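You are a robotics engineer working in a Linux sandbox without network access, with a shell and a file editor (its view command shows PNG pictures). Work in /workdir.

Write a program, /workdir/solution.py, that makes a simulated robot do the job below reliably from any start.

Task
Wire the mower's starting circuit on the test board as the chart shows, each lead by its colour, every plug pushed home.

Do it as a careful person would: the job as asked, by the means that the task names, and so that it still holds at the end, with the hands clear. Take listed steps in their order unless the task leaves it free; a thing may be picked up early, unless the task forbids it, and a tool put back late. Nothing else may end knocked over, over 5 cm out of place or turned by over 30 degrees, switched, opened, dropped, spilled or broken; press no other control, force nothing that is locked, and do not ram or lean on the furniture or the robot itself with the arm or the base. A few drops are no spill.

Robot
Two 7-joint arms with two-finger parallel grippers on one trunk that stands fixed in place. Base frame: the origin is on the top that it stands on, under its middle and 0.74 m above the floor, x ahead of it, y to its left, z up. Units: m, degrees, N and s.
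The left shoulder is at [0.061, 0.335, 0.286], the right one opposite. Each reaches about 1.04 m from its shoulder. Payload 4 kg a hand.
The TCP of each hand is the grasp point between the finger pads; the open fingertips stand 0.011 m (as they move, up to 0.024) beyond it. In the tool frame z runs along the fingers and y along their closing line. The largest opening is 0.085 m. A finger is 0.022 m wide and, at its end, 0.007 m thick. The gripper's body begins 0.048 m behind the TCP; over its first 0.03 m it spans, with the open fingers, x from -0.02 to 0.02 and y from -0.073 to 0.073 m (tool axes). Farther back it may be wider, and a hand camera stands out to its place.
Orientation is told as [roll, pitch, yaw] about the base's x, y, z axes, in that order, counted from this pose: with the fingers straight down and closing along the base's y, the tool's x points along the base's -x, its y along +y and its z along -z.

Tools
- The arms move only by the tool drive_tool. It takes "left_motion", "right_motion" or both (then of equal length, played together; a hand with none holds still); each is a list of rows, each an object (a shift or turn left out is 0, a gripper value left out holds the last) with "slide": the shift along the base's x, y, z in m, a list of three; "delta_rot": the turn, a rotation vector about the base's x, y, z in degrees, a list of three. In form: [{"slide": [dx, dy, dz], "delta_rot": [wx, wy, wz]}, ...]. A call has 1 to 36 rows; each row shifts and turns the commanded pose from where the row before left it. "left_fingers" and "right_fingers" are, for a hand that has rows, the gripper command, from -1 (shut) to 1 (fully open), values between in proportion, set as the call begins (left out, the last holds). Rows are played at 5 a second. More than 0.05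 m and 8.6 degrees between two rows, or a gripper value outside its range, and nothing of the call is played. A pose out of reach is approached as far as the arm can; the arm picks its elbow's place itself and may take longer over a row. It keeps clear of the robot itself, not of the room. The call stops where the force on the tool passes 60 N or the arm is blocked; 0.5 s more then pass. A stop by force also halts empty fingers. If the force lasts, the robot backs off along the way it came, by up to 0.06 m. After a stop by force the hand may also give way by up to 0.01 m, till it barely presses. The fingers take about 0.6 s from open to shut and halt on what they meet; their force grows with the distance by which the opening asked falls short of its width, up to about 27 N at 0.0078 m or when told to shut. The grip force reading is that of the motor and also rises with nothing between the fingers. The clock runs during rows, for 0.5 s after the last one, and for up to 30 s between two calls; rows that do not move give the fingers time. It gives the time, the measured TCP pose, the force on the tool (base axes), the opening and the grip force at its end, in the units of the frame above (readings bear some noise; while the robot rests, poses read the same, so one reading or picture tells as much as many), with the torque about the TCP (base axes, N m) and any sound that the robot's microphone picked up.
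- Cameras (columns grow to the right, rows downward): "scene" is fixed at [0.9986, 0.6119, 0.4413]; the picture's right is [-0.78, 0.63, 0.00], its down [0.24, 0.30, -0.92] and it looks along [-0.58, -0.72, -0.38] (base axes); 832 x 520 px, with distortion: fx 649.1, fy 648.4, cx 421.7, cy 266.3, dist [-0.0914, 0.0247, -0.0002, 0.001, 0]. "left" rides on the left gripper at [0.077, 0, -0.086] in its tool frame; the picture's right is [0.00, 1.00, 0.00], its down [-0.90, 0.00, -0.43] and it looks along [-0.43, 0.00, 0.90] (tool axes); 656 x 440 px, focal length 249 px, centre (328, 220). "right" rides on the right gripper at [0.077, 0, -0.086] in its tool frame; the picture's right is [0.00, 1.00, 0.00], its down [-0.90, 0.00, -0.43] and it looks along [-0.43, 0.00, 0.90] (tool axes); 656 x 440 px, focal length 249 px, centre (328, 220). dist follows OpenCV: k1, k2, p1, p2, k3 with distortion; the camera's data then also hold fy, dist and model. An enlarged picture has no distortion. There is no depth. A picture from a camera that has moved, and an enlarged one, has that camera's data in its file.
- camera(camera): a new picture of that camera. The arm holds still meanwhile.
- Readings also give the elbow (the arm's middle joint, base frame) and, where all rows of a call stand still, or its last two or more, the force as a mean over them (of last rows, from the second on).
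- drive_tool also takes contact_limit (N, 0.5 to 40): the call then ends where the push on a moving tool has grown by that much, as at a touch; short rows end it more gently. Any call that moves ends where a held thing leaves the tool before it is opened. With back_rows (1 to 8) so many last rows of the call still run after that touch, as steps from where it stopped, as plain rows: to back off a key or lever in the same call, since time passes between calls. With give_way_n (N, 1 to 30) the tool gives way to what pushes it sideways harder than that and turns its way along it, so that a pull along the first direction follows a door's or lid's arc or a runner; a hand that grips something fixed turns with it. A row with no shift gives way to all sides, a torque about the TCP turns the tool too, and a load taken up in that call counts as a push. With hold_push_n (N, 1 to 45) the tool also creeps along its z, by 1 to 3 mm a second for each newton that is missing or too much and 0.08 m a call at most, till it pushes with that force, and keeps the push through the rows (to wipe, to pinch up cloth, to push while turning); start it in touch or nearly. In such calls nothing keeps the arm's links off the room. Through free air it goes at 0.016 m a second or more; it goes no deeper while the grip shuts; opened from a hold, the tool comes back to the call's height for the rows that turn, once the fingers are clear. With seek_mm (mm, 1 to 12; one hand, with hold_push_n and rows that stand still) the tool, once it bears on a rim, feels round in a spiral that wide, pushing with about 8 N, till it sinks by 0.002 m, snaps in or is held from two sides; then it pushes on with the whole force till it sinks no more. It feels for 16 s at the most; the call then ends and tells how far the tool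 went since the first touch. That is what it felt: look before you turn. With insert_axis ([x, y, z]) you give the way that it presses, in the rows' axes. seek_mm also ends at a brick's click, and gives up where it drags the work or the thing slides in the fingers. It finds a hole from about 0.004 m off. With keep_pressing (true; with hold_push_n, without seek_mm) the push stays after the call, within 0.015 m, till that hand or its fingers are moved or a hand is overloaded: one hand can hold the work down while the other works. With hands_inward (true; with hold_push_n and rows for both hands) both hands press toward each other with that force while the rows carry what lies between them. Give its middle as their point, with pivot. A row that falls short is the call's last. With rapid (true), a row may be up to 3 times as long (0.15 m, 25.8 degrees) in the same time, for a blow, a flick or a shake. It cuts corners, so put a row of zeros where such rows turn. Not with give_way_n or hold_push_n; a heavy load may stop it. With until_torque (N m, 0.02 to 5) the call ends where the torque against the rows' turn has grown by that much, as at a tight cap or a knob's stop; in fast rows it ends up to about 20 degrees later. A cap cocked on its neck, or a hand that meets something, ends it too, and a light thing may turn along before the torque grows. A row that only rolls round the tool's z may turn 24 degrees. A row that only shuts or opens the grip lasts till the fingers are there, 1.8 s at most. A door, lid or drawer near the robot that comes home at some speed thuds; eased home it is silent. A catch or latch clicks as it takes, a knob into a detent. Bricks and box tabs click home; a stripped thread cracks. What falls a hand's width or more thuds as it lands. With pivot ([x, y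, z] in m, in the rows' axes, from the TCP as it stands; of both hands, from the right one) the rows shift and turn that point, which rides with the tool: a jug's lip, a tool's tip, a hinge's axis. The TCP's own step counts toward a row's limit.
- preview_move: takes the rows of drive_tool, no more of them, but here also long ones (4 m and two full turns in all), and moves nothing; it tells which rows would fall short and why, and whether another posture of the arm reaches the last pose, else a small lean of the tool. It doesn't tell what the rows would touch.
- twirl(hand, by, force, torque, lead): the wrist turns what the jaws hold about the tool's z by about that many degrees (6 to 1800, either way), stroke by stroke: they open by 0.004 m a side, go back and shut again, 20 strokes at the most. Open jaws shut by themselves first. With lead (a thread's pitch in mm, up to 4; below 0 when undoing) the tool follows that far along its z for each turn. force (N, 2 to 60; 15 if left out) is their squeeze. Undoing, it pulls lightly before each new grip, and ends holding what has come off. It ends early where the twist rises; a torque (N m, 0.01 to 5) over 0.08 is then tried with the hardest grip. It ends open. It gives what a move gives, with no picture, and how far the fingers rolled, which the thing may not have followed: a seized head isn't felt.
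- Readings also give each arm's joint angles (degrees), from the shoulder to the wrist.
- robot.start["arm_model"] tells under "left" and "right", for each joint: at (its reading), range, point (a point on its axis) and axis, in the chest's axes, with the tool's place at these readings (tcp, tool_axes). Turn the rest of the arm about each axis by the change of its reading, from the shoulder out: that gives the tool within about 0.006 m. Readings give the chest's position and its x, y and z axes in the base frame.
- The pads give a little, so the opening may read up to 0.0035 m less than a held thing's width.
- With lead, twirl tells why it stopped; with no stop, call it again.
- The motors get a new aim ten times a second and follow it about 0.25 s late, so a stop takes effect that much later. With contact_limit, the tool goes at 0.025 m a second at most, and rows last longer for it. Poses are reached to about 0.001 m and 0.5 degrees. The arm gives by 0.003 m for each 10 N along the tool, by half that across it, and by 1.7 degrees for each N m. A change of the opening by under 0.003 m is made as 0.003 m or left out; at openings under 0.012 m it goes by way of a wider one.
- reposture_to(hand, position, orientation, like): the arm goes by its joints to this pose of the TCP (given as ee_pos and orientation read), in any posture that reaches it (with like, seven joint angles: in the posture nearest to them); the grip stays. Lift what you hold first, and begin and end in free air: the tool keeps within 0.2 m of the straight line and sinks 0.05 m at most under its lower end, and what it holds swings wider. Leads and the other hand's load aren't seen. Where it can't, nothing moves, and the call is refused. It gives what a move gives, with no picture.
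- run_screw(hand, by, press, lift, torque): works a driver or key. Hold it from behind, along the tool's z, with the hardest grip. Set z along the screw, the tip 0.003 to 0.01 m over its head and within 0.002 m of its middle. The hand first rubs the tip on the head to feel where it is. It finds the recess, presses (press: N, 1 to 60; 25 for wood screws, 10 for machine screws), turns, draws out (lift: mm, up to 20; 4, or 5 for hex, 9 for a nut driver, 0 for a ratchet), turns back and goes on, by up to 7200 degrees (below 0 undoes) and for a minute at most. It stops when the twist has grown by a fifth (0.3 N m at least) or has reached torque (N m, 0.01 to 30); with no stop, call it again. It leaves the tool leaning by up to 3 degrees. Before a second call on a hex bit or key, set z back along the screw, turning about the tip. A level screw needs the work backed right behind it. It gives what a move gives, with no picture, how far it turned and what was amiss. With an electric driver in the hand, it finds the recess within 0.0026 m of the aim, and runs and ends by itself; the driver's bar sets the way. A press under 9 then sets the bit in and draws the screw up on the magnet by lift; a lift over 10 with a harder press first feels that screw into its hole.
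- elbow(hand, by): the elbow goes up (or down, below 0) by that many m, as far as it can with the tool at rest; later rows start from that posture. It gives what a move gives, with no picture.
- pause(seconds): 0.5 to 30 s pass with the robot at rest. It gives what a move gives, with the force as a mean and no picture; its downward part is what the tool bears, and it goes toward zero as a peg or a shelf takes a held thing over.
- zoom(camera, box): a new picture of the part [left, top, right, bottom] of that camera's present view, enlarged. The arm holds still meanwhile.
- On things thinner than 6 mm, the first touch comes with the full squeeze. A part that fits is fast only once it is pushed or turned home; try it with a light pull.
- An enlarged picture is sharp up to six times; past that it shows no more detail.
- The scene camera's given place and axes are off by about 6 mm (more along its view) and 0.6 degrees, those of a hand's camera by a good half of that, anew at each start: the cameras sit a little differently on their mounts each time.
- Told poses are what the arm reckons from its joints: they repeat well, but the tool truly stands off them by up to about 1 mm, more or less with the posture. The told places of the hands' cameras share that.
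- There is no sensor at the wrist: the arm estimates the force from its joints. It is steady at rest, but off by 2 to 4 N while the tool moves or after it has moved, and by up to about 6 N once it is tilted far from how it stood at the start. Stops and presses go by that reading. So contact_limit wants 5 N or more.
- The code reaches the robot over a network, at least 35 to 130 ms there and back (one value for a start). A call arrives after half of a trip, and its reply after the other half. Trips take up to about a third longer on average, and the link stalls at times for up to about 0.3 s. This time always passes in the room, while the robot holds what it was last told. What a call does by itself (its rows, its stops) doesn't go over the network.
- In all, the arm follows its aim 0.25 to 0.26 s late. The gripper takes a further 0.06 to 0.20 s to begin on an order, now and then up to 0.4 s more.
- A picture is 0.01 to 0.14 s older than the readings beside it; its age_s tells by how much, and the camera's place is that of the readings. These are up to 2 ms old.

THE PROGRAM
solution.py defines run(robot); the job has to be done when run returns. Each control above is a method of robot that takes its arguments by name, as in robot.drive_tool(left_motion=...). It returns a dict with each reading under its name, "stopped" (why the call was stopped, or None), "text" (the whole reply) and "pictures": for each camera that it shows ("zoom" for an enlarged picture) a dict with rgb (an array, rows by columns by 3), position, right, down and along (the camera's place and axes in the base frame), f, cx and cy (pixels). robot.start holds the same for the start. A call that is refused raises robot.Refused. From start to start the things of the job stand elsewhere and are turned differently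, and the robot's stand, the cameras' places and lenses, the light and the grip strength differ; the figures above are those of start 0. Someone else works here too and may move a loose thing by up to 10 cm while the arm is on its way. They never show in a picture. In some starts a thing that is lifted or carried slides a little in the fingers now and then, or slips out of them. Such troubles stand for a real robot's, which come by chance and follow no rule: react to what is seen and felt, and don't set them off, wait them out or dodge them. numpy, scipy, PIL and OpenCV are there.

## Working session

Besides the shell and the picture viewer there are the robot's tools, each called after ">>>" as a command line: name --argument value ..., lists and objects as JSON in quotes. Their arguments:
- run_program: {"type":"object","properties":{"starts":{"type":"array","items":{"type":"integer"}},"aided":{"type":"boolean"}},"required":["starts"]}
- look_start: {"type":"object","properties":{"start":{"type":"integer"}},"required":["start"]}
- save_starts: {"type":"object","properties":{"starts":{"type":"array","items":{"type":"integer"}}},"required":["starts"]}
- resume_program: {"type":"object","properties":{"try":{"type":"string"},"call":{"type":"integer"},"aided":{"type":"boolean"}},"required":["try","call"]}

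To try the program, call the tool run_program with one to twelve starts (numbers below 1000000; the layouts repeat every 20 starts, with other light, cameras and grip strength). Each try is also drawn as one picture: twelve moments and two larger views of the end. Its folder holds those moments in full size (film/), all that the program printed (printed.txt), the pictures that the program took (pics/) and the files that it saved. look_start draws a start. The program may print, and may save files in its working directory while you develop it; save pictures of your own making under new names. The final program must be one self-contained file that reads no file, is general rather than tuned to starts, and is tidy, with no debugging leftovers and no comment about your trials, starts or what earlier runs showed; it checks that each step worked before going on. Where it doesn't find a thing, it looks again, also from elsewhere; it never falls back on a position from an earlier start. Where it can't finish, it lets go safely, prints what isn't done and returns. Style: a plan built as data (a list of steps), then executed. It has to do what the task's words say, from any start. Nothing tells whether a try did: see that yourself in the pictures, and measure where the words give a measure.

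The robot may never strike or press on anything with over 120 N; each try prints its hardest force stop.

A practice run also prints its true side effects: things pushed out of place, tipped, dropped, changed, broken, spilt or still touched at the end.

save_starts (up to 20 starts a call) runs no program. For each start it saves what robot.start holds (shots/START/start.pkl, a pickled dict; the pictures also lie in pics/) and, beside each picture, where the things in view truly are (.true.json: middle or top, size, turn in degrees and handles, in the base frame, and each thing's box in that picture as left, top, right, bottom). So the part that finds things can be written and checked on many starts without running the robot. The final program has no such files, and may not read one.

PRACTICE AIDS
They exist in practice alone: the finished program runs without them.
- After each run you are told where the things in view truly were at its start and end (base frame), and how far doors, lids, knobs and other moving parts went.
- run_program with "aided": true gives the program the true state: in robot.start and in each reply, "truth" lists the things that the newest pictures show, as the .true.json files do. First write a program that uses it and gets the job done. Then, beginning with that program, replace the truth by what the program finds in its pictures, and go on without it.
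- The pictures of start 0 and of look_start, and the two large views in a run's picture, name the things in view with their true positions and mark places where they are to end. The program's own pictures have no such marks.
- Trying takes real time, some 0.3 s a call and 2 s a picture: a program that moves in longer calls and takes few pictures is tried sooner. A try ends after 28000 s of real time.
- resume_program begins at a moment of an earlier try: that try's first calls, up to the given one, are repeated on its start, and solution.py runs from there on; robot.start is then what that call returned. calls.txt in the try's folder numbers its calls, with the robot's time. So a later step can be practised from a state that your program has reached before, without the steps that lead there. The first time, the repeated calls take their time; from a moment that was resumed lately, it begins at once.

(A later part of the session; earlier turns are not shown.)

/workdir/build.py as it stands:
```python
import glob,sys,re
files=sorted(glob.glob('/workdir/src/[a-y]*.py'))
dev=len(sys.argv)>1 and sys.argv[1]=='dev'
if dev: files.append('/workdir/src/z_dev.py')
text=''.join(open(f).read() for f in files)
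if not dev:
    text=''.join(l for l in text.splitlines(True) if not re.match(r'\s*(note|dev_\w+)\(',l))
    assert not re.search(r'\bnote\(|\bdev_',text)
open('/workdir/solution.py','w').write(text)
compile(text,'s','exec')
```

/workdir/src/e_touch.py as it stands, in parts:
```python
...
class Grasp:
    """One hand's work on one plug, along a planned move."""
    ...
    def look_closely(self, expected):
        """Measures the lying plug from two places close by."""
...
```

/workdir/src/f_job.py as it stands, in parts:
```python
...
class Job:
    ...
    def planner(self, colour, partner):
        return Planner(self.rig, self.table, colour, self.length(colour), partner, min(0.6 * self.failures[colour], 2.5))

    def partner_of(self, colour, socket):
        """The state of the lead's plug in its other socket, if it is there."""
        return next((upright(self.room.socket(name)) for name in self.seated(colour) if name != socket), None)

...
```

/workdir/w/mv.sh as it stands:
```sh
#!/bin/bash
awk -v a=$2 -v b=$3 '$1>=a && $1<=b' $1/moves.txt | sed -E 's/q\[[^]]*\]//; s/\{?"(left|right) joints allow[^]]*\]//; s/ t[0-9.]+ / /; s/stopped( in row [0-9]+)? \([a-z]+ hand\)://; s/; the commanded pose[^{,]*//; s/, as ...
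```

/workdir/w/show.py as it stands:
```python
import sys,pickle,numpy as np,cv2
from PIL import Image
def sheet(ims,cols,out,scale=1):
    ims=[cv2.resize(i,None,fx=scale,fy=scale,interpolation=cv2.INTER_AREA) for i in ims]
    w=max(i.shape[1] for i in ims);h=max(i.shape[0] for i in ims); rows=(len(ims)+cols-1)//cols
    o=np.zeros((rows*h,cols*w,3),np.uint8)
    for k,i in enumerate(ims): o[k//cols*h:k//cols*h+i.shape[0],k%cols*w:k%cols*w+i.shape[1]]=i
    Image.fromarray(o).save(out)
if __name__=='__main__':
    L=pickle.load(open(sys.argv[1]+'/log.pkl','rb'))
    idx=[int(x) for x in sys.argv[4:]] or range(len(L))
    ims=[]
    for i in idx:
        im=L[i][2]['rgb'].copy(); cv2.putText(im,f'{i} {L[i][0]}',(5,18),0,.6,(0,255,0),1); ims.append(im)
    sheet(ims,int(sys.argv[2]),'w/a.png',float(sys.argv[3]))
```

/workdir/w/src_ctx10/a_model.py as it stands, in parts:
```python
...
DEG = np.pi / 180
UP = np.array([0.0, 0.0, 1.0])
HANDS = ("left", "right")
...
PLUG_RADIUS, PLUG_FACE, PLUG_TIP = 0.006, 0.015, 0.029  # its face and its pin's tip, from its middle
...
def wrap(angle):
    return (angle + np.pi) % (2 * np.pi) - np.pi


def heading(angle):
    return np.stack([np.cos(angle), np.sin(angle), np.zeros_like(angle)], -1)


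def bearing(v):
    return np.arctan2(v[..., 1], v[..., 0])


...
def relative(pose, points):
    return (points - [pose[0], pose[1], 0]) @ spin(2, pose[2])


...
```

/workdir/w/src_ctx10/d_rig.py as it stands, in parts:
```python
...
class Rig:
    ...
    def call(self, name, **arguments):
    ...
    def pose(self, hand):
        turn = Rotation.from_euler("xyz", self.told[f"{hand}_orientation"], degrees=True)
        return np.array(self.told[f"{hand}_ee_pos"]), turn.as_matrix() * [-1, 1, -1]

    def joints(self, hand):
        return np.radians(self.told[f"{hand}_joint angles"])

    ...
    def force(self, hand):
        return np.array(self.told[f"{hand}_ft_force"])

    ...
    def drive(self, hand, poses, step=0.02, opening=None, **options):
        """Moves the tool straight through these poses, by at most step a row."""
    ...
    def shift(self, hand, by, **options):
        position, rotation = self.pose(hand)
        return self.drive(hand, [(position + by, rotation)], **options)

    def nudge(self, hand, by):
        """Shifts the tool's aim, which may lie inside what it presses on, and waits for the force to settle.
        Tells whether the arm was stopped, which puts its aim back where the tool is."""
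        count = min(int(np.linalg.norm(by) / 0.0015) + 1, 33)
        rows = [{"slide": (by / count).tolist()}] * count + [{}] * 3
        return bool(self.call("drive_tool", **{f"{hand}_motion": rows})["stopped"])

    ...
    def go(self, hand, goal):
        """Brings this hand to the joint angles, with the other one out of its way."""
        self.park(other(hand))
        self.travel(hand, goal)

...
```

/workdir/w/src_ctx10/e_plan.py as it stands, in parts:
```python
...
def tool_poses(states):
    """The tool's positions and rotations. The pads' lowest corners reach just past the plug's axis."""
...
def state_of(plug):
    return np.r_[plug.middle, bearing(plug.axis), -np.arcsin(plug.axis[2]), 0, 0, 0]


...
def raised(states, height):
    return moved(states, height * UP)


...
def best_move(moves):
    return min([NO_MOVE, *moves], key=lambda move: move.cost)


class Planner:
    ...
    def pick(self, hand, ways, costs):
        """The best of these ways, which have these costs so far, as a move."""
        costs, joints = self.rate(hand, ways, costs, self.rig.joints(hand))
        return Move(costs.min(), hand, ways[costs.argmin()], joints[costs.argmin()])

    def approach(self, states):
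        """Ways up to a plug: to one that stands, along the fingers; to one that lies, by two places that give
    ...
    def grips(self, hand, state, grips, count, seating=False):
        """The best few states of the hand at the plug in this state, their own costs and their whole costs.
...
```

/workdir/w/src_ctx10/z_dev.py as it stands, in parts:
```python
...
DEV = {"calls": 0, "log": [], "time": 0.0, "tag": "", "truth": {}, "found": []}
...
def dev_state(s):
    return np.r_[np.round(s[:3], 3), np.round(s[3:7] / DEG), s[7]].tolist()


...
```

View /workdir/runs/033_start435/film.png

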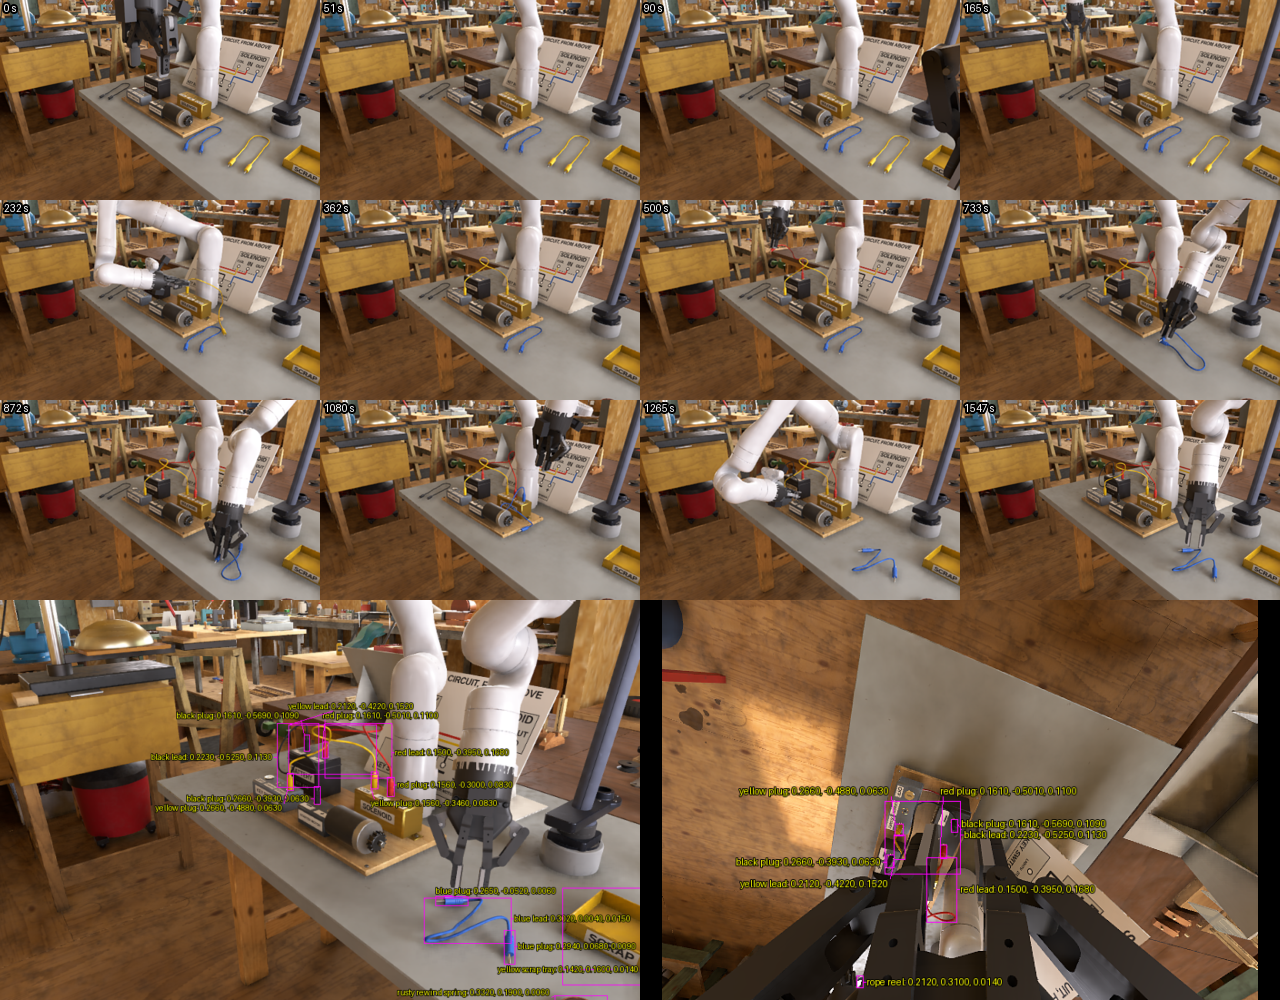

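```bash
cd /workdir; sed -n '/== wire the blue/,/== wire the black/p' runs/033_start435/notes.txt | grep -vE "load|settle|prior|held|mean" | cut -c1-200 | head -120; ls runs/033_start435/state_*
```

```text
[300 t540] == wire the blue lead
[304 t545]    found blue TRUE 0.83 0.87 0.67 [0.137, 0.257, 0.006] 38 1.5
[305 t545]    found blue TRUE 0.82 0.87 0.67 [0.106, 0.296, 0.006] 33 1.7
[306 t545]    found blue FALSE 0.55 0.52 0.24 [-0.004, 0.217, 0.006] -159 141.3
[306 t545]    option solenoid OUT True 3.6 2 left
[306 t545] move left 2 [0.349, -0.142, 0.006, 38.0, 1.0, 15.0, 180.0, 0.0] [0.156, -0.255, 0.094, 45.0, 90.0, 15.0, 180.0, 0.0]
[316 t567] close [0.81, 0.82] 0.66 [-0.2165  0.2087 -2.1494]
[316 t567]    lying 0.66 err(along,y,w) [ 1.1 -0.5 -2. ] tilt 89.5 true tilt 90 yaw 128.0 z 0.006
[318 t572]    gap mm 0.3457
[331 t588] socket 0.74 [-0.023   0.2939 -0.1146] cord 0.06066
[335 t596] peck [0. 0. 0.] depth 6.214
[336 t596]    in? True 5.91 1.589
[339 t603]    pressed 22 snap [-0.1  0.5  0.9]
[344 t610]    pinch 0.008
[347 t618] SEATED solenoid OUT [0. 1. 0.]
[358 t629]    found blue TRUE 0.84 0.87 0.7 [-0.028, 0.219, 0.006] 30 3.1
[358 t629]    option motor + True 0 inf None
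[358 t629]    option motor + False 0 inf None
[358 t629] TROUBLE no way was found to handle its plug
[362 t640]    found blue TRUE 0.74 0.79 0.62 [-0.03, 0.22, 0.006] 24 3.5
[362 t640]    option motor + True 0 inf None
[362 t640]    option motor + False 0 inf None
[362 t640] TROUBLE no way was found to handle its plug
[362 t640] move left 2.1 [0.156, -0.255, 0.087, 60.0, 90.0, 15.0, 180.0, 0.0] [0.312, -0.099, 0.006, 0.0, 0.0, 15.0, 180.0, 0.0]
[389 t708]    found blue TRUE 0.76 0.81 0.66 [0.101, 0.3, 0.006] 4 1.7
[390 t708]    found blue TRUE 0.7 0.72 0.69 [0.074, 0.276, 0.006] -84 0.3
[390 t708]    option solenoid OUT True 3.6 2.2 left
[390 t708]    option solenoid OUT True 4.6 2.8 right
[390 t708] move left 2.2 [0.313, -0.099, 0.006, 4.0, 3.0, 37.0, 180.0, 0.0] [0.156, -0.255, 0.094, -0.0, 90.0, 37.0, 180.0, 0.0]
[396 t724] close [0.62, 0.65] 0.66 [ 0.5881  0.0591 -0.3594]
[396 t724]    lying 0.66 err(along,y,w) [ 1.5 -0.7 -1.6] tilt 85.7 true tilt 84 yaw 91.0 z 0.007
[398 t729]    gap mm -0.4855
[411 t745] socket 0.49 [ 0.2843  0.6029 -0.0755] cord 0.02892
[415 t752] peck [0. 0. 0.] depth 7.255
[416 t752]    in? True 7.602 0.5885
[419 t760]    pressed 22 snap [-0.2  0.8  2.1]
[424 t767]    pinch 0.0076
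[427 t774] SEATED solenoid OUT [0. 1. 0.]
[438 t793]    found blue TRUE 0.81 0.88 0.63 [0.074, 0.221, 0.006] 14 4.1
[438 t793]    option motor + True 0 inf None
[438 t793]    option motor + False 0 inf None
[438 t793] TROUBLE no way was found to handle its plug
[443 t805]    found blue TRUE 0.78 0.81 0.53 [0.073, 0.225, 0.006] 3 3.4
[443 t805]    option motor + True 0 inf None
[443 t805]    option motor + False 0 inf None
[443 t805] TROUBLE no way was found to handle its plug
[443 t805] move left 1.9 [0.156, -0.255, 0.087, 60.0, 90.0, 15.0, 180.0, 0.0] [0.312, -0.039, 0.006, 15.0, 0.0, 15.0, 180.0, 0.0]
[472 t891]    found blue TRUE 0.8 0.8 0.69 [0.098, 0.362, 0.006] 18 0.6
[473 t891]    found blue TRUE 0.62 0.68 0.67 [0.004, 0.366, 0.006] -149 0.8
[474 t891]    found blue FALSE 0.54 0.55 0.36 [0.052, 0.385, 0.006] 13 50.6
[475 t891]    found blue FALSE 0.53 0.53 0.27 [0.079, 0.398, 0.006] -125 40.3
[475 t891]    option solenoid OUT True 5.1 3 left
[475 t891]    option solenoid OUT True 6.5 2.9 left
[475 t891] move left 3 [0.216, -0.034, 0.006, -156.0, 1.0, 48.0, 0.0, 0.0] [0.156, -0.255, 0.094, -225.0, 90.0, 48.0, 0.0, 0.0]
[483 t913] close [0.66] 0.59 [-0.9341 -0.1298 -0.9082]
[483 t913]    lying 0.59 err(along,y,w) [0.1 0.3 1. ] tilt 89.4 true tilt 90 yaw -59.0 z 0.006
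[485 t918]    gap mm -0.374
[498 t936] socket 0.75 [0.3784 0.1546 0.288 ] cord 0.1899
[501 t942] peck [0. 0. 0.] depth 4.98
[503 t946]    pressed 10 - [ 1.2 -0.9  0.5]
[504 t946]    in? True 7.837 0.2792
[508 t956]    pressed 22 - [-0.4 -1.9 -0.2]
[513 t964]    pinch 0.006
[515 t968]    pressed 32 snap [-0.3  0.5  1.5]
[518 t972]    pinch 0.0112
[526 t982] socket 0.73 [0.3981 0.1494 0.263 ] cord 0.1627
[529 t995] swept [6 6 6 6 6 6 6 3 2 2 3 6 6]
[533 t997] socket 0.73 [-0.0907  0.2345 -0.3698] cord 0.1816
[536 t1002] peck [0. 0. 0.] depth 1.16
[539 t1009]    pressed 10 - [ 0.6 -0.5 -0.1]
[540 t1009]    in? True 6.531 1.593
[546 t1022]    pressed 22 - [-0.6  0.2  0.1]
[551 t1029]    pinch 0.0068
[555 t1039]    pressed 32 snap [-0.1  2.3  3.2]
[560 t1045]    pinch 0.008
[563 t1053] SEATED solenoid OUT [0. 1. 0.]
[575 t1069]    found blue TRUE 0.76 0.79 0.71 [0.008, 0.216, 0.006] -4 1.3
[576 t1069]    found blue FALSE 0.56 0.55 0.35 [-0.021, 0.213, 0.006] -173 37.8
[576 t1069]    option motor + True 0 inf None
[576 t1069]    option motor + False 0 inf None
[576 t1069] TROUBLE no way was found to handle its plug
[580 t1080]    found blue TRUE 0.84 0.82 0.71 [0.008, 0.216, 0.006] -4 1.4
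[580 t1080]    option motor + True 0 inf None
[580 t1080]    option motor + False 0 inf None
[580 t1080] TROUBLE no way was found to handle its plug
[580 t1080] move left 1.5 [0.156, -0.255, 0.087, 60.0, 90.0, 37.0, 180.0, 0.0] [0.292, 0.061, 0.006, 45.0, 0.0, 37.0, 180.0, 0.0]
[600 t1141] TROUBLE it took too many attempts
[600 t1141] took 941 s real
[600 t1141] == wire the black lead
runs/033_start435/state_0.pkl
runs/033_start435/state_129.pkl
runs/033_start435/state_184.pkl
runs/033_start435/state_2.pkl
runs/033_start435/state_215.pkl
runs/033_start435/state_24.pkl
runs/033_start435/state_255.pkl
runs/033_start435/state_300.pkl
runs/033_start435/state_347.pkl
runs/033_start435/state_358.pkl
runs/033_start435/state_362.pkl
runs/033_start435/state_385.pkl
runs/033_start435/state_40.pkl
runs/033_start435/state_427.pkl
runs/033_start435/state_438.pkl
runs/033_start435/state_443.pkl
runs/033_start435/state_467.pkl
runs/033_start435/state_55.pkl
runs/033_start435/state_563.pkl
runs/033_start435/state_576.pkl
runs/033_start435/state_580.pkl
runs/033_start435/state_600.pkl
runs/033_start435/state_650.pkl
runs/033_start435/state_691.pkl
runs/033_start435/state_8.pkl
runs/033_start435/state_80.pkl
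runs/033_start435/state_800.pkl
runs/033_start435/state_807.pkl
```

```bash
cd /workdir; for s in 435 438 503 507; do grep -E "op 0.00[789]" runs/033_start$s/moves.txt | sed -E 's/q\[.*//' | awk '{print $1, $(NF-5),$(NF-4),$(NF-3),$(NF-1),$NF}' | tr '\n' ';'; echo; done; cat w/dev.py | head -40
```

```text
126 F[2.4, 0.3, -0.5] 0.008 0.0;181 F[2.0, -1.6, -0.5] 0.0076 0.0;252 F[0.9, -1.0, 0.9] 0.0092 0.1;297 F[0.1, -0.9, 0.0] 0.0072 12.5;344 F[2.8, -1.3, -3.5] 0.008 0.1;424 F[1.9, 0.3, -3.4] 0.0076 1.0;560 F[0.1, -0.4, 2.6] 0.008 0.1;647 F[0.1, -0.9, 0.6] 0.0076 9.9;688 F[2.9, -1.9, 0.0] 0.0096 0.1;
140 F[-1.1, -0.7, -0.7] 0.0092 0.2;186 F[-0.3, 1.7, -0.7] 0.0092 0.0;238 F[-2.1, -0.6, -0.9] 0.0092 0.2;282 F[-0.7, 0.0, -1.4] 0.0092 0.0;328 F[0.7, 1.6, -0.2] 0.0092 0.0;377 F[-1.4, -0.4, 1.0] 0.0071 25.1;378 F[-1.0, 1.6, 11.0] 0.0071 25.6;379 F[-0.9, 4.0, 20.6] 0.0071 24.7;380 F[-1.4, 4.7, 28.9] 0.0076 26.2;381 F[-1.6, 2.7, 31.7] 0.0076 25.6;382 F[-1.6, 3.1, 33.1] 0.0076 26.4;386 F[0.7, 0.3, 1.9] 0.0084 0.6;436 F[-1.8, -0.9, -1.1] 0.0076 0.1;478 F[-1.4, -0.9, -1.3] 0.0092 0.1;
121 F[2.8, 1.8, 2.1] 0.0093 0.1;173 F[1.4, -1.5, -0.6] 0.0093 0.0;220 F[1.1, 3.9, -1.0] 0.0093 0.1;264 F[-0.5, -1.2, -1.5] 0.0093 0.4;310 F[0.7, 2.1, 1.6] 0.009 0.0;368 F[2.9, 1.5, 3.2] 0.0093 0.1;411 F[-0.7, 0.8, 3.3] 0.009 0.0;456 F[3.3, 2.0, 1.6] 0.009 0.3;
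110 F[-0.5, -0.9, 0.2] 0.0096 0.1;185 F[0.2, 0.5, 1.0] 0.0089 0.1;231 F[-1.2, -0.9, 3.9] 0.0092 0.3;281 F[-1.8, -0.7, 2.6] 0.0081 15.0;400 F[1.2, -1.1, 4.0] 0.0096 0.8;481 F[1.1, -2.3, 1.1] 0.007 37.5;482 F[0.6, -0.1, 9.5] 0.007 37.2;483 F[0.2, 2.9, 17.4] 0.007 37.2;484 F[-0.4, 3.6, 25.4] 0.007 36.6;485 F[-0.4, 4.3, 33.1] 0.007 36.8;486 F[0.1, 1.0, 27.8] 0.007 36.8;487 F[2.9, -3.2, 1.8] 0.007 37.2;491 F[1.8, -0.1, 2.6] 0.0081 0.0;535 F[-2.5, 0.4, 0.0] 0.0078 37.7;536 F[-1.6, -0.1, 10.3] 0.0078 37.6;537 F[-2.2, -0.9, 3.1] 0.0078 37.4;541 F[-1.2, 0.1, 1.9] 0.0081 0.1;609 F[-2.1, -0.9, 1.3] 0.0092 0.4;
import sys,glob,pickle,time,os; sys.path.insert(0,'/workdir/w')
exec(''.join(open(f).read() for f in sorted(glob.glob('/workdir/src/*.py'))))
def note(*a): print(*[_fmt(x) for x in a])
from show import sheet
def load(d,tag=None):
    out=[]
    with open(d+'/log.pkl','rb') as f:
        while True:
            try: e=pickle.load(f)
            except EOFError: break
            if tag and tag not in e['tag']: continue
            e['picture']['rgb']=cv2.imdecode(e['picture']['rgb'],1); out.append(e)
    return out
def viewof(e,mount=None):
    v=View(e['picture'],(e['mount'] if e['mount'] is not None else np.zeros(6)) if mount is None else mount)
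    if e['pose'] is not None:
        b=hand_balls(e['opening']); b[:,:3]=carried(*e['pose'],b[:,:3]); v.cover_with(b)
    return v
def lab(e,im=None):
    im=e['picture']['rgb'].copy() if im is None else im
    cv2.putText(im,f"{e['call']} {e['hand'][0]} {e['tag'][:34]}",(5,20),0,.7,(0,255,0),2); return im
def draw(im,v,m,u,col=(0,255,0),r=20):
    for p in PlugImage(v,'red',Plug(0,m,u)).edges(m[None],u[None])[0][0]: cv2.circle(im,(int((p[0]-.5)*16),int((p[1]-.5)*16)),r,col,-1,cv2.LINE_AA,4)
if __name__=='__main__':
    # dev.py run cols scale [tag | call numbers]
    L=load(sys.argv[1]); a=sys.argv[4:]
    if a and a[0].isdigit(): L=[e for e in L if str(e['call']) in a]
    elif a: L=[e for e in L if any(x in e['tag'] for x in a)]
    sheet([lab(e) for e in L],int(sys.argv[2]),'/workdir/w/a.png',float(sys.argv[3]))
```

```bash
cd /workdir; python3 w/dev.py runs/033_start435 3 0.75 331 347 356 427 436 574; python3 - <<'EOF'
import glob,re
for f in sorted(glob.glob('/workdir/runs/0[12-3]*/notes.txt')):
    L=open(f).read().split('\n')
    for i,l in enumerate(L):
        if 'SEATED' in l:
            m=[x for x in L[:i] if '] move' in x][-1]
            nxt=[]
            for x in L[i+1:i+12]:
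                if '==' in x or '] move' in x or 'TROUBLE' in x: break
                nxt.append(x)
            fd=[x for x in nxt if 'found' in x and 'TRUE' in x]
            if fd and ('blue' in fd[0]):
                before=[x for x in L[:i] if 'found blue TRUE' in x][-2:]
                print(f.split('/')[-2], l.split('SEATED')[1][:14], re.findall(r'\[[^]]*\] -?\d+',fd[0])[-1], [x.split('option')[1].split()[-4:] for x in nxt if 'option' in x][:2], '<-', [re.findall(r'\[[^]]*\] -?\d+',b)[-1] for b in before], m.split('move')[1][:6], re.findall(r'\[[^]]*\]',m)[-1].split(',')[3:7:1])
EOF
```

```text
017_start201  solenoid OUT  [-0.052, 0.229, 0.006] 54 [['True', '0', 'inf', 'None'], ['False', '0', '2.1', 'left']] <- ['[0.001, 0.343, 0.006] 70', '[0.039, 0.235, 0.006] -59']  right [' -30.0', ' 90.0', ' 23.0', ' 180.0]']
017_start205  solenoid OUT  [0.01, 0.284, 0.006] 25 [['True', '0', 'inf', 'None'], ['False', '0', '6.9', 'left']] <- ['[0.006, 0.288, 0.006] -3', '[0.008, 0.25, 0.006] 4']  left  [' 45.0', ' 90.0', ' 15.0', ' 180.0]']
017_start207  solenoid OUT  [0.048, 0.215, 0.006] 0 [['True', '0', 'inf', 'None'], ['False', '0', 'inf', 'None']] <- ['[-0.057, 0.399, 0.006] 39', '[-0.023, 0.275, 0.006] -113']  left  [' 45.0', ' 90.0', ' 23.0', ' 180.0]']
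017_start208  solenoid OUT  [-0.058, 0.224, 0.006] 48 [] <- ['[0.061, 0.462, 0.006] 51', '[-0.051, 0.275, 0.006] -92']  left  [' 30.0', ' 90.0', ' 23.0', ' 180.0]']
017_start210  solenoid OUT  [0.031, 0.267, 0.006] 18 [['True', '0', 'inf', 'None'], ['False', '0', '8.2', 'left']] <- ['[0.064, 0.235, 0.006] -1', '[0.065, 0.282, 0.006] 0']  left  [' 15.0', ' 90.0', ' 41.0', ' 0.0]']
017_start214  solenoid OUT  [-0.062, 0.282, 0.006] 64 [['True', '0', 'inf', 'None'], ['False', '0', '8.7', 'left']] <- ['[-0.029, 0.336, 0.006] 65', '[0.045, 0.259, 0.006] 42']  left  [' 45.0', ' 90.0', ' 15.0', ' 180.0]']
017_start215  solenoid OUT  [-0.011, 0.236, 0.006] 29 [['True', '0', 'inf', 'None'], ['False', '0', '4.2', 'left']] <- ['[0.104, 0.294, 0.006] 34', '[0.134, 0.256, 0.006] 36']  left  [' 30.0', ' 90.0', ' 23.0', ' 180.0]']
017_start217  solenoid OUT  [-0.024, 0.279, 0.006] 39 [['True', '0', 'inf', 'None'], ['False', '0', '6.2', 'left']] <- ['[0.013, 0.312, 0.006] 22', '[0.021, 0.252, 0.006] 19']  left  [' 45.0', ' 90.0', ' 15.0', ' 180.0]']
019_start304  motor + [-0.  [0.12, 0.157, 0.006] 26 [['True', '0', 'inf', 'None'], ['False', '0', '2.1', 'left']] <- ['[0.136, 0.235, 0.006] 15', '[0.153, 0.19, 0.006] 17']  right [' -45.0', ' 90.0', ' 23.0', ' 180.0']
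019_start305  solenoid OUT  [0.007, 0.287, 0.006] 27 [['True', '0', '3.5', 'left']] <- ['[0.009, 0.249, 0.006] 2', '[0.007, 0.297, 0.006] 2']  left  [' 30.0', ' 90.0', ' 15.0', ' 180.0']
019_start305  solenoid OUT  [-0.167, 0.291, 0.006] 104 [['True', '0', 'inf', 'None'], ['False', '0', '4.6', 'left']] <- ['[-0.022, 0.402, 0.006] 16', '[-0.202, 0.418, 0.006] 115']  left  [' 15.0', ' 90.0', ' 23.0', ' 180.0']
019_start306  solenoid OUT  [0.015, 0.288, 0.006] 26 [['True', '0', '3.6', 'left']] <- ['[0.036, 0.255, 0.006] 3', '[0.031, 0.304, 0.006] -2']  left  [' 30.0', ' 90.0', ' 15.0', ' 180.0']
019_start310  solenoid OUT  [0.029, 0.263, 0.006] 16 [['True', '0', '3.5', 'left']] <- ['[0.07, 0.283, 0.006] -1', '[0.069, 0.236, 0.006] -1']  left  [' 15.0', ' 90.0', ' 41.0', ' 0.0']
023_start400  solenoid OUT  [0.011, 0.26, 0.006] 19 [['True', '0', '0.9', 'right']] <- ['[0.016, 0.241, 0.006] -5', '[0.019, 0.273, 0.006] -10']  right [' -30.0', ' 90.0', ' 23.0', ' 180.0']
023_start401  solenoid OUT  [0.005, 0.281, 0.006] 23 [['True', '0', '0.9', 'right']] <- ['[0.071, 0.272, 0.006] -3', '[0.072, 0.317, 0.006] 0']  right [' -15.0', ' 90.0', ' 30.0', ' 180.0']
023_start403  solenoid OUT  [0.013, 0.283, 0.006] 23 [['True', '0', '1', 'right']] <- ['[0.039, 0.258, 0.006] -11', '[0.048, 0.304, 0.006] -10']  right [' -15.0', ' 90.0', ' 30.0', ' 180.0']
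023_start407  solenoid OUT  [0.031, 0.287, 0.006] 29 [['True', '0', '2.8', 'left']] <- ['[0.16, 0.419, 0.006] 40', '[0.154, 0.33, 0.006] -39']  left  [' 30.0', ' 90.0', ' 30.0', ' 180.0']
023_start409  solenoid OUT  [-0.018, 0.252, 0.006] 66 [['True', '0', 'inf', 'None'], ['False', '0', '2.7', 'left']] <- ['[0.18, 0.439, 0.006] 81', '[0.12, 0.324, 0.006] -7']  left  [' 30.0', ' 90.0', ' 30.0', ' 180.0']
023_start412  motor + [0. 0 [0.117, 0.133, 0.006] 56 [['True', '0', 'inf', 'None'], ['False', '0', 'inf', 'None']] <- ['[0.155, 0.211, 0.006] 7', '[0.162, 0.164, 0.006] 7']  right [' -45.0', ' 90.0', ' 30.0', ' 180.0']
023_start412  solenoid OUT  [-0.002, 0.267, 0.005] 4 [['True', '0', '1.2', 'right']] <- ['[-0.197, 0.461, 0.005] 141', '[-0.013, 0.338, 0.006] 40']  right [' 150.0', ' 90.0', ' 48.0', ' 0.0']
025_start413  solenoid OUT  [-0.055, 0.229, 0.006] 48 [['True', '0', 'inf', 'None'], ['False', '0', '1.4', 'left']] <- ['[-0.007, 0.333, 0.006] -6', '[-0.001, 0.381, 0.006] -7']  right [' -15.0', ' 90.0', ' 23.0', ' 180.0']
025_start414  solenoid OUT  [0.131, 0.129, 0.006] 63 [['True', '0', 'inf', 'None'], ['False', '0', '3.7', 'left']] <- ['[0.08, 0.415, 0.006] 162', '[0.08, 0.414, 0.006] 162']  left  [' 45.0', ' 90.0', ' 30.0', ' 180.0']
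025_start415  solenoid OUT  [-0.019, 0.224, 0.006] 32 [['True', '0', 'inf', 'None'], ['False', '0', 'inf', 'None']] <- ['[0.135, 0.256, 0.006] 37', '[0.104, 0.294, 0.006] 33']  left  [' 45.0', ' 90.0', ' 15.0', ' 180.0']
025_start415  solenoid OUT  [-0.01, 0.235, 0.006] 30 [['True', '0', 'inf', 'None'], ['False', '0', '3.3', 'left']] <- ['[0.119, 0.353, 0.006] 42', '[0.118, 0.352, 0.006] 42']  left  [' 45.0', ' 90.0', ' 23.0', ' 180.0']
025_start416  motor + [0. 0 [0.118, 0.2, 0.006] 7 [['True', '0', 'inf', 'None'], ['False', '0', '2', 'left']] <- ['[0.138, 0.216, 0.006] 11', '[0.126, 0.264, 0.006] 6']  right [' -45.0', ' 90.0', ' 15.0', ' 180.0']
025_start418  solenoid OUT  [0.015, 0.259, 0.006] 19 [['True', '0', '2.3', 'left']] <- ['[0.141, 0.265, 0.006] -9', '[0.148, 0.312, 0.006] -5']  left  [' -0.0', ' 90.0', ' 30.0', ' 180.0']
025_start419  solenoid OUT  [-0.01, 0.246, 0.006] 25 [['True', '0', '3.1', 'left']] <- ['[0.117, 0.263, 0.006] 22', '[0.1, 0.306, 0.006] 28']  left  [' 30.0', ' 90.0', ' 23.0', ' 180.0']
028_start414  solenoid OUT  [0.125, 0.139, 0.006] 71 [['True', '0', 'inf', 'None'], ['False', '0', '4.1', 'left']] <- ['[0.081, 0.414, 0.006] 162', '[0.08, 0.414, 0.006] 161']  left  [' 45.0', ' 90.0', ' 30.0', ' 180.0']
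033_start435  solenoid OUT  [-0.028, 0.219, 0.006] 30 [['True', '0', 'inf', 'None'], ['False', '0', 'inf', 'None']] <- ['[0.137, 0.257, 0.006] 38', '[0.106, 0.296, 0.006] 33']  left  [' 45.0', ' 90.0', ' 15.0', ' 180.0']
033_start435  solenoid OUT  [0.074, 0.221, 0.006] 14 [['True', '0', 'inf', 'None'], ['False', '0', 'inf', 'None']] <- ['[0.101, 0.3, 0.006] 4', '[0.074, 0.276, 0.006] -84']  left  [' -0.0', ' 90.0', ' 37.0', ' 180.0']
033_start435  solenoid OUT  [0.008, 0.216, 0.006] -4 [['True', '0', 'inf', 'None'], ['False', '0', 'inf', 'None']] <- ['[0.098, 0.362, 0.006] 18', '[0.004, 0.366, 0.006] -149']  left  [' -225.0', ' 90.0', ' 48.0', ' 0.0']
033_start438  solenoid OUT  [-0.001, 0.252, 0.006] 20 [['True', '0', '2.3', 'left']] <- ['[0.143, 0.264, 0.006] -9', '[0.15, 0.311, 0.006] -6']  left  [' 0.0', ' 90.0', ' 30.0', ' 180.0']
033_start503  solenoid OUT  [0.01, 0.281, 0.006] 24 [['True', '0', '1', 'right']] <- ['[0.049, 0.305, 0.006] -12', '[0.039, 0.258, 0.006] -12']  right [' -15.0', ' 90.0', ' 30.0', ' 180.0']
033_start507  solenoid OUT  [-0.101, 0.228, 0.006] 75 [['True', '0', 'inf', 'None'], ['False', '0', '3.6', 'left']] <- ['[0.046, 0.312, 0.006] -69', '[0.04, 0.52, 0.006] 76']  left  [' 45.0', ' 90.0', ' 30.0', ' 180.0']
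```

View /workdir/w/a.png

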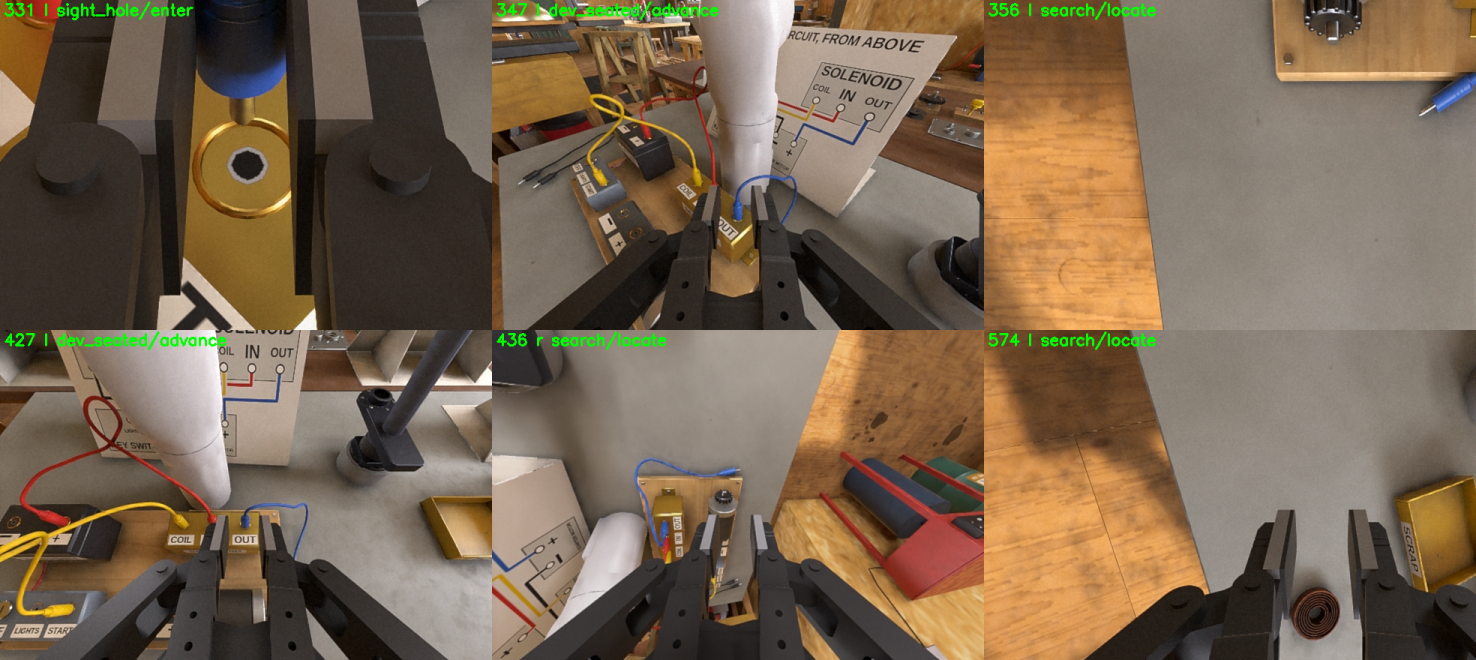

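```bash
cd /workdir; sed -n 1,60p src/c_arm.py; grep -n "class Table" -A62 src/b_vision2.py
```

```text
# ---------------------------------------------------------------------------------------------
# The arms and the room they move in
# ---------------------------------------------------------------------------------------------

SWIVELS = span(75 * DEG, 15 * DEG)  # the elbow's places round the line from shoulder to wrist
JOINT_WEIGHTS = np.array([1.0, 1.0, 0.7, 1.0, 0.5, 0.7, 0.3])
REST = np.radians([70, 15, 0, 70, 0, 95, 0])  # high up and out to the arm's own side
FINGERTIP, PAD_HALF = np.array([0.0, 0.0, 0.024]), 0.011
DOWNWARD = np.diag([1.0, -1.0, -1.0])  # the tool's axes with the fingers down and the camera toward x


def hand_balls(opening):
    """Balls that fill the hand, as rows of x, y, z and radius in the tool's frame."""
    gap = opening / 2
    paired = [(0.007, gap + 0.004, 0.019, 0.005), (-0.007, gap + 0.004, 0.019, 0.005),
              (0, gap + 0.003, 0.003, 0.012), (0, gap + 0.004, -0.012, 0.013), (0, gap + 0.016, -0.032, 0.019),
              (0, 0.049, -0.058, 0.02), (0, 0.051, -0.08, 0.02), (0, 0.02, -0.07, 0.025), (0, 0.02, -0.095, 0.027),
              (0.057, 0.03, -0.158, 0.026)]
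    single = [(-0.043, 0, -0.095, 0.02), (-0.043, 0, -0.115, 0.02), (0.05, 0, -0.11, 0.02), (0.081, 0, -0.102, 0.023),
              (0.057, 0, -0.158, 0.026), (0, 0, -0.125, 0.044), (0, 0, -0.16, 0.048), (0, 0, -0.21, 0.052),
              (0, 0, -0.26, 0.052), (0, 0, -0.31, 0.056)]
    return np.concatenate([paired, np.multiply(paired, [1, -1, 1, 1]), single])


def carried(position, rotation, points):
    """Points of the tool's frame in the base frame, for one or many poses of the tool."""
    return position[..., None, :] + points @ transposed(rotation)


def crowding(clearance, wanted):
    """The cost of having less clearance than wanted; none at all is ruled out."""
    return np.where(clearance < 0, np.inf, (np.maximum(wanted - clearance, 0) / wanted) ** 2)


def cheapest(costs, count):
    """The indices of the few least costs that are finite."""
    order = np.argsort(costs)[:count]
    return order[np.isfinite(costs[order])]


class Arm:
    """An arm's joints, from the robot's own model."""

    def __init__(self, start, hand):
        model, chest, middle = start["arm_model"][hand], np.array(start["chest axes"]), start["chest position"]
        self.at, self.limits = np.radians(model["at"]), np.radians(model["range"]).T
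        self.limits[0, 3] = 12 * DEG  # an arm stretched further can't be steered
        self.pivots, self.axes = model["point"] @ chest + middle, unit(model["axis"] @ chest)
        self.tcp, self.tool = model["tcp"] @ chest + middle, (model["tool_axes"] @ chest).T
        tcp, _, pivots, axes = self.forward(np.zeros(7))
        self.signs = np.sign(axes.sum(1))
        self.shoulder = np.r_[pivots[0, :2], pivots[1, 2]]
        self.upper, self.fore, self.wrist = np.diff(np.r_[pivots[1::2, 2], tcp[2]])
        self.offsets = np.diff(pivots[[0, 2, 4], 1])
        self.rest = REST * self.signs * [np.sign(self.shoulder[1]), 1, 1, 1, 1, 1, 1]

    def forward(self, joints):
        """The tool's position and rotation and the joints' pivots and axes at these joint angles."""
        rotation, shift, pivots, axes = np.eye(3), np.zeros(joints.shape[:-1] + (3,)), [], []
        for i in range(7):
249:class Table:
250-    """A map of where the table was last seen bare."""
251-
252-    CORNER, STEP = np.array([0.45, 0.75]), 0.003
253-
254-    def __init__(self, board):
255-        self.board, self.points = board, raster(board, -self.CORNER, self.CORNER, self.STEP)
256-        self.points[..., 2] = 0
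257-        self.bare = np.zeros(self.points.shape[:2], bool)
258-        self.leads = {colour: self.bare.copy() for colour in COLOURS}
259-
260-    def update(self, view, seen):
261-        """Takes in a picture from above; seen tells at which of the map's points nothing stands in its way."""
262-        rgb = view.sample(blurred(view.rgb, 0.6), view.project(self.points))
263-        logs = np.log(rgb + 8)
264-        tint = logs[..., [0, 2]] - logs[..., 1:2]
265-        grey = seen & (np.abs(tint[..., 0] - tint[..., 1]) < 0.45)
266-        if grey.sum() < 500:
267-            return
268-        tint -= np.median(tint[grey], 0)
269-        rough = cv2.morphologyEx(logs[..., 1], cv2.MORPH_GRADIENT, np.ones((3, 3))) > 0.35
270-        plain = (np.abs(tint[..., 0] - tint[..., 1]) < 0.45) & (np.abs(tint) < 0.33).all(-1)
271-        self.bare[seen] = (plain & ~rough)[seen]
272-        for colour in COLOURS:
273-            thin = cv2.morphologyEx(likeness(rgb, colour), cv2.MORPH_TOPHAT, np.ones((7, 7))) > 0.3
274-            if colour == "black":
275-                thin &= np.abs(tint).max(-1) < 0.33
276-            self.leads[colour][seen] = (distance_transform_edt(~thin) <= 2)[seen]
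277-
278-    def joined(self, free):
279-        """The parts of this free area that reach to the board."""
280-        _, parts = cv2.connectedComponents(cv2.erode(free.astype(np.uint8), np.ones((3, 3))))
281-        beside_board = np.unique(parts[box_distance(relative(self.board, self.points), *BOARD_BOXES[0][:2]) < 0.06])
282-        return np.isin(parts, beside_board[beside_board > 0])
283-
284-    def depth_in(self, area, points):
285-        """How far inside this area of the map each point lies."""
286-        cells = (relative(self.board, points)[..., :2] + self.CORNER) / self.STEP
287-        return map_coordinates(distance_transform_edt(np.pad(area, 1)), np.moveaxis(cells, -1, 0) + 1, order=1) * self.STEP
288-
289-    def free_round(self, points, colour):
290-        """How far from each point the table is bare, but for the lead of this colour."""
291-        return self.depth_in(self.joined(self.bare | self.leads[colour]), points) + self.STEP
292-
293-    def inland(self, points):
294-        """How far each point lies from the table's edges."""
295-        top = self.joined(cv2.morphologyEx(self.bare.astype(np.uint8), cv2.MORPH_OPEN, np.ones((9, 9))))
296-        hull = cv2.convexHull(cv2.findNonZero(top.astype(np.uint8)))
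297-        return self.depth_in(cv2.fillConvexPoly(np.zeros(self.bare.shape, np.uint8), hull, 1), points)
```

```bash
cd /workdir; cat > exp.py <<'EOF'
rig.call("pause",seconds=0.5)
colour="blue"
def show(tag):
    rig.call("camera",camera=hand)
    print(tag,dict(rig.sounds),[(np.round(relative(room.board,np.array(t["centre"])),3).tolist(),t.get("tilt"),t["yaw"]-90) for t in DEV["truth"] if t["name"]=="blue plug" and t["centre"][2]<.03], rig.force(hand))
plug=job.sightings[colour][0]
pl=job.planner(colour,job.partner_of(colour,None))
state=state_of(plug)
moves=[]
for hand in HANDS:
    st,c,_=pl.grips(hand,raised(state,0.016),DEG*np.array([(0,90,0),(0,-90,0)]),4)
    if len(st): moves.append(pl.pick(hand,pl.approach(st),c))
mv=best_move(moves); hand=mv.hand; print(mv.cost,hand,dev_state(mv.states[-1]))
g=Grasp(rig,mv,colour)
rig.go(hand,mv.joints[0])
plug=g.look_closely(plug)
s=np.r_[plug.middle[:2],PLUG_RADIUS,bearing(plug.axis),0,mv.states[-1][5:]]
rig.drive(hand,[tool_poses(raised(s,0.02))],opening=0.008)
show("before")
r=rig.drive(hand,[tool_poses(raised(s,0.006))],step=0.0015,contact_limit=6)
print("touch",r["stopped"],rig.pose(hand)[0][2]-0.024,rig.force(hand))
rig.nudge(hand,-0.0015*UP); print("pressed",rig.pose(hand)[0][2]-0.024,rig.force(hand))
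z=rig.pose(hand)[0][2]
out=room.board[2]+np.pi/2
turn=np.clip(wrap(out-s[3]),-40*DEG,40*DEG)
poses=[]; rear=s[:3]-0.01*heading(s[3])
for k,t in enumerate([0.25,0.5,0.75,1,1,1,1,1]):
    h=s[3]+t*turn; rear=rear+0.005*heading(h)
    p,R=tool_poses(np.r_[rear+0.01*heading(h),h,s[4:]]); p[2]=z; poses.append((p,R))
rig.drive(hand,poses,step=0.003)
show("dragged")
rig.shift(hand,0.05*UP); rig.call("pause",seconds=2)
show("after")
EOF
echo runs/033_start435/state_576.pkl | sed 's#^#/workdir/#' > resume.txt; python3 build.py dev; grep -n "^ *57[0-9]" runs/033_start435/calls.txt | cut -c1-100
```

```text
570:570 1069.5 s camera
571:571 1069.9 s zoom
572:572 1071.0 s zoom
573:573 1072.1 s zoom
574:574 1073.1 s zoom
575:575 1074.1 s zoom
576:576 1074.5 s zoom
577:577 1080.2 s reposture_to
578:578 1080.2 s camera
579:579 1080.8 s zoom
```

>>> resume_program --try "033_start435" --call 576 --aided true

```text
start 435: the program ran to its end; ended at 1098 s after 16 calls; force stops 0; side effects: none; picture: runs/034_start435/film.png
truly, at the start (base frame, m): red lead middle [0.105, -0.66, 0.003]; red plug middle [0.228, -0.682, 0.006], turned 91.0 degrees; red plug middle [0.227, -0.634, 0.006], turned 91.0 degrees; blue lead middle [0.242, -0.158, 0.003]; blue plug middle [0.35, -0.14, 0.006], turned 128.0 degrees; blue plug middle [0.321, -0.103, 0.006], turned 128.0 degrees; black lead middle [0.259, -0.737, 0.003]; black plug middle [0.377, -0.695, 0.006], turned 120.0 degrees; black plug middle [0.352, -0.654, 0.006], turned 120.0 degrees; yellow lead middle [0.179, -0.007, 0.003]; yellow plug middle [0.3, -0.004, 0.006], turned 103.0 degrees; yellow plug middle [0.289, 0.043, 0.006], turned 103.0 degrees; rusty rewind spring middle [0.332, 0.19,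 0.006], turned 90.0 degrees
truly, at the end (base frame, m): red lead middle [0.121, -0.399, 0.175]; red plug middle [0.156, -0.3, 0.083], turned 42.0 degrees; red plug middle [0.161, -0.501, 0.109], turned 127.0 degrees; blue lead middle [0.199, -0.251, 0.065]; blue plug middle [0.227, -0.184, 0.007], turned -95.0 degrees; blue plug middle [0.156, -0.254, 0.083], turned -121.0 degrees; black lead middle [0.258, -0.735, 0.003]; black plug middle [0.377, -0.695, 0.006], turned 120.0 degrees; black plug middle [0.355, -0.657, 0.006], turned 119.0 degrees; yellow lead middle [0.208, -0.423, 0.161]; yellow plug middle [0.156, -0.346, 0.083], turned 74.0 degrees; yellow plug middle [0.266, -0.488, 0.063], turned -161.0 degrees; yellow scrap tray middle [0.142, 0.16, 0.014], turned 90.0 degrees; rusty rewind spring middle [0.332, 0.19, 0.006], turned 90.0 degrees; wiring chart middle [-0.111, -0.363, 0.133], turned 86.0 degrees
1.1950615456601512 left [0.22, -0.183, 0.022, 3.0, 2.0, 0.0, 90.0, 0.0]
before {'snap': 8, 'pop': 0} [([0.013, 0.217, 0.007], 87, -185.0)] [-0.6 -0.9  1. ]
touch stopped in row 10 (left hand): the force on the tool changed by as much as was asked; the commanded pose now lies on the row's line, as far along as the tool got 0.012299999999999998 [-0.5 -0.2  1.3]
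pressed 0.012299999999999998 [-0.9  1.1  4.8]
dragged {'snap': 8, 'pop': 0} [([0.015, 0.216, 0.007], 86, -185.0)] [-0.8 -0.8  0.4]
after {'snap': 8, 'pop': 0} [([0.015, 0.216, 0.007], 86, -185.0)] [-0.7 -1.4 -0.1]
```

```bash
cd /workdir; python3 w/dev.py runs/034_start435 3 0.8; cat runs/034_start435/notes.txt; w/mv.sh runs/034_start435 577 600
```

```text
[583 t1083] close [0.8, 0.73] 0.6 [ 0.4276  0.4137 -1.043 ]
[583 t1083]    lying 0.6 err(along,y,w) [-0.1  0.1  0.3] tilt 87.4 true tilt 87 yaw -95.0 z 0.007
577 pause right [0.2058, -0.7257, 0.4103] [0.0, 0.2, 109.7] F[-0.3, 0.2, -2.9] op 0.0224 0.0    
578 repos left [0.3603, -0.0222, 0.3026] [13.6, 22.5, 79.2] F[-0.2, -1.5, 0.3] op 0.022 0.1  [ 1. -0.  2.  0. -1. -0.  0.]  
579 repos left [0.2068, -0.1802, 0.216] [2.5, 10.7, 89.4] F[0.0, -0.5, 0.7] op 0.022 0.0  [ 0.  0.  1. -0. -0.  0.  0.]  
580 repos left [0.2012, -0.1492, 0.1062] [1.7, -0.2, 93.4] F[0.2, 0.0, 0.5] op 0.022 0.1  [-0. -0. -1.  0.  1. -0. -0.]  
582 drive left [0.2038, -0.1839, 0.1058] [1.3, 0.2, 93.4] F[-0.4, -0.1, -0.4] op 0.022 0.0    }
584 drive left [0.2208, -0.1829, 0.0451] [0.3, 0.0, 85.3] F[-0.6, -0.9, 1.0] op 0.008 0.0    }
586 drive left [0.2206, -0.1829, 0.0363] [0.3, 0.0, 85.4] F[-0.5, -0.2, 1.3] op 0.008 0.1    the force on the tool changed by as much as was asked, as far along as the to
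587 drive left [0.2207, -0.183, 0.0363] [0.2, 0.0, 85.4] F[-0.9, 1.1, 4.8] op 0.008 0.0    }
588 drive left [0.2537, -0.1573, 0.0345] [-0.2, 0.1, 125.5] F[-0.8, -0.8, 0.4] op 0.008 0.0    }
590 drive left [0.2529, -0.1572, 0.0849] [-0.2, 0.2, 125.5] F[-0.9, -1.3, -0.3] op 0.008 0.0    }
591 pause right [0.2058, -0.7257, 0.4103] [0.0, 0.2, 109.7] F[-0.3, 0.3, -2.9] op 0.0224 0.0    
```

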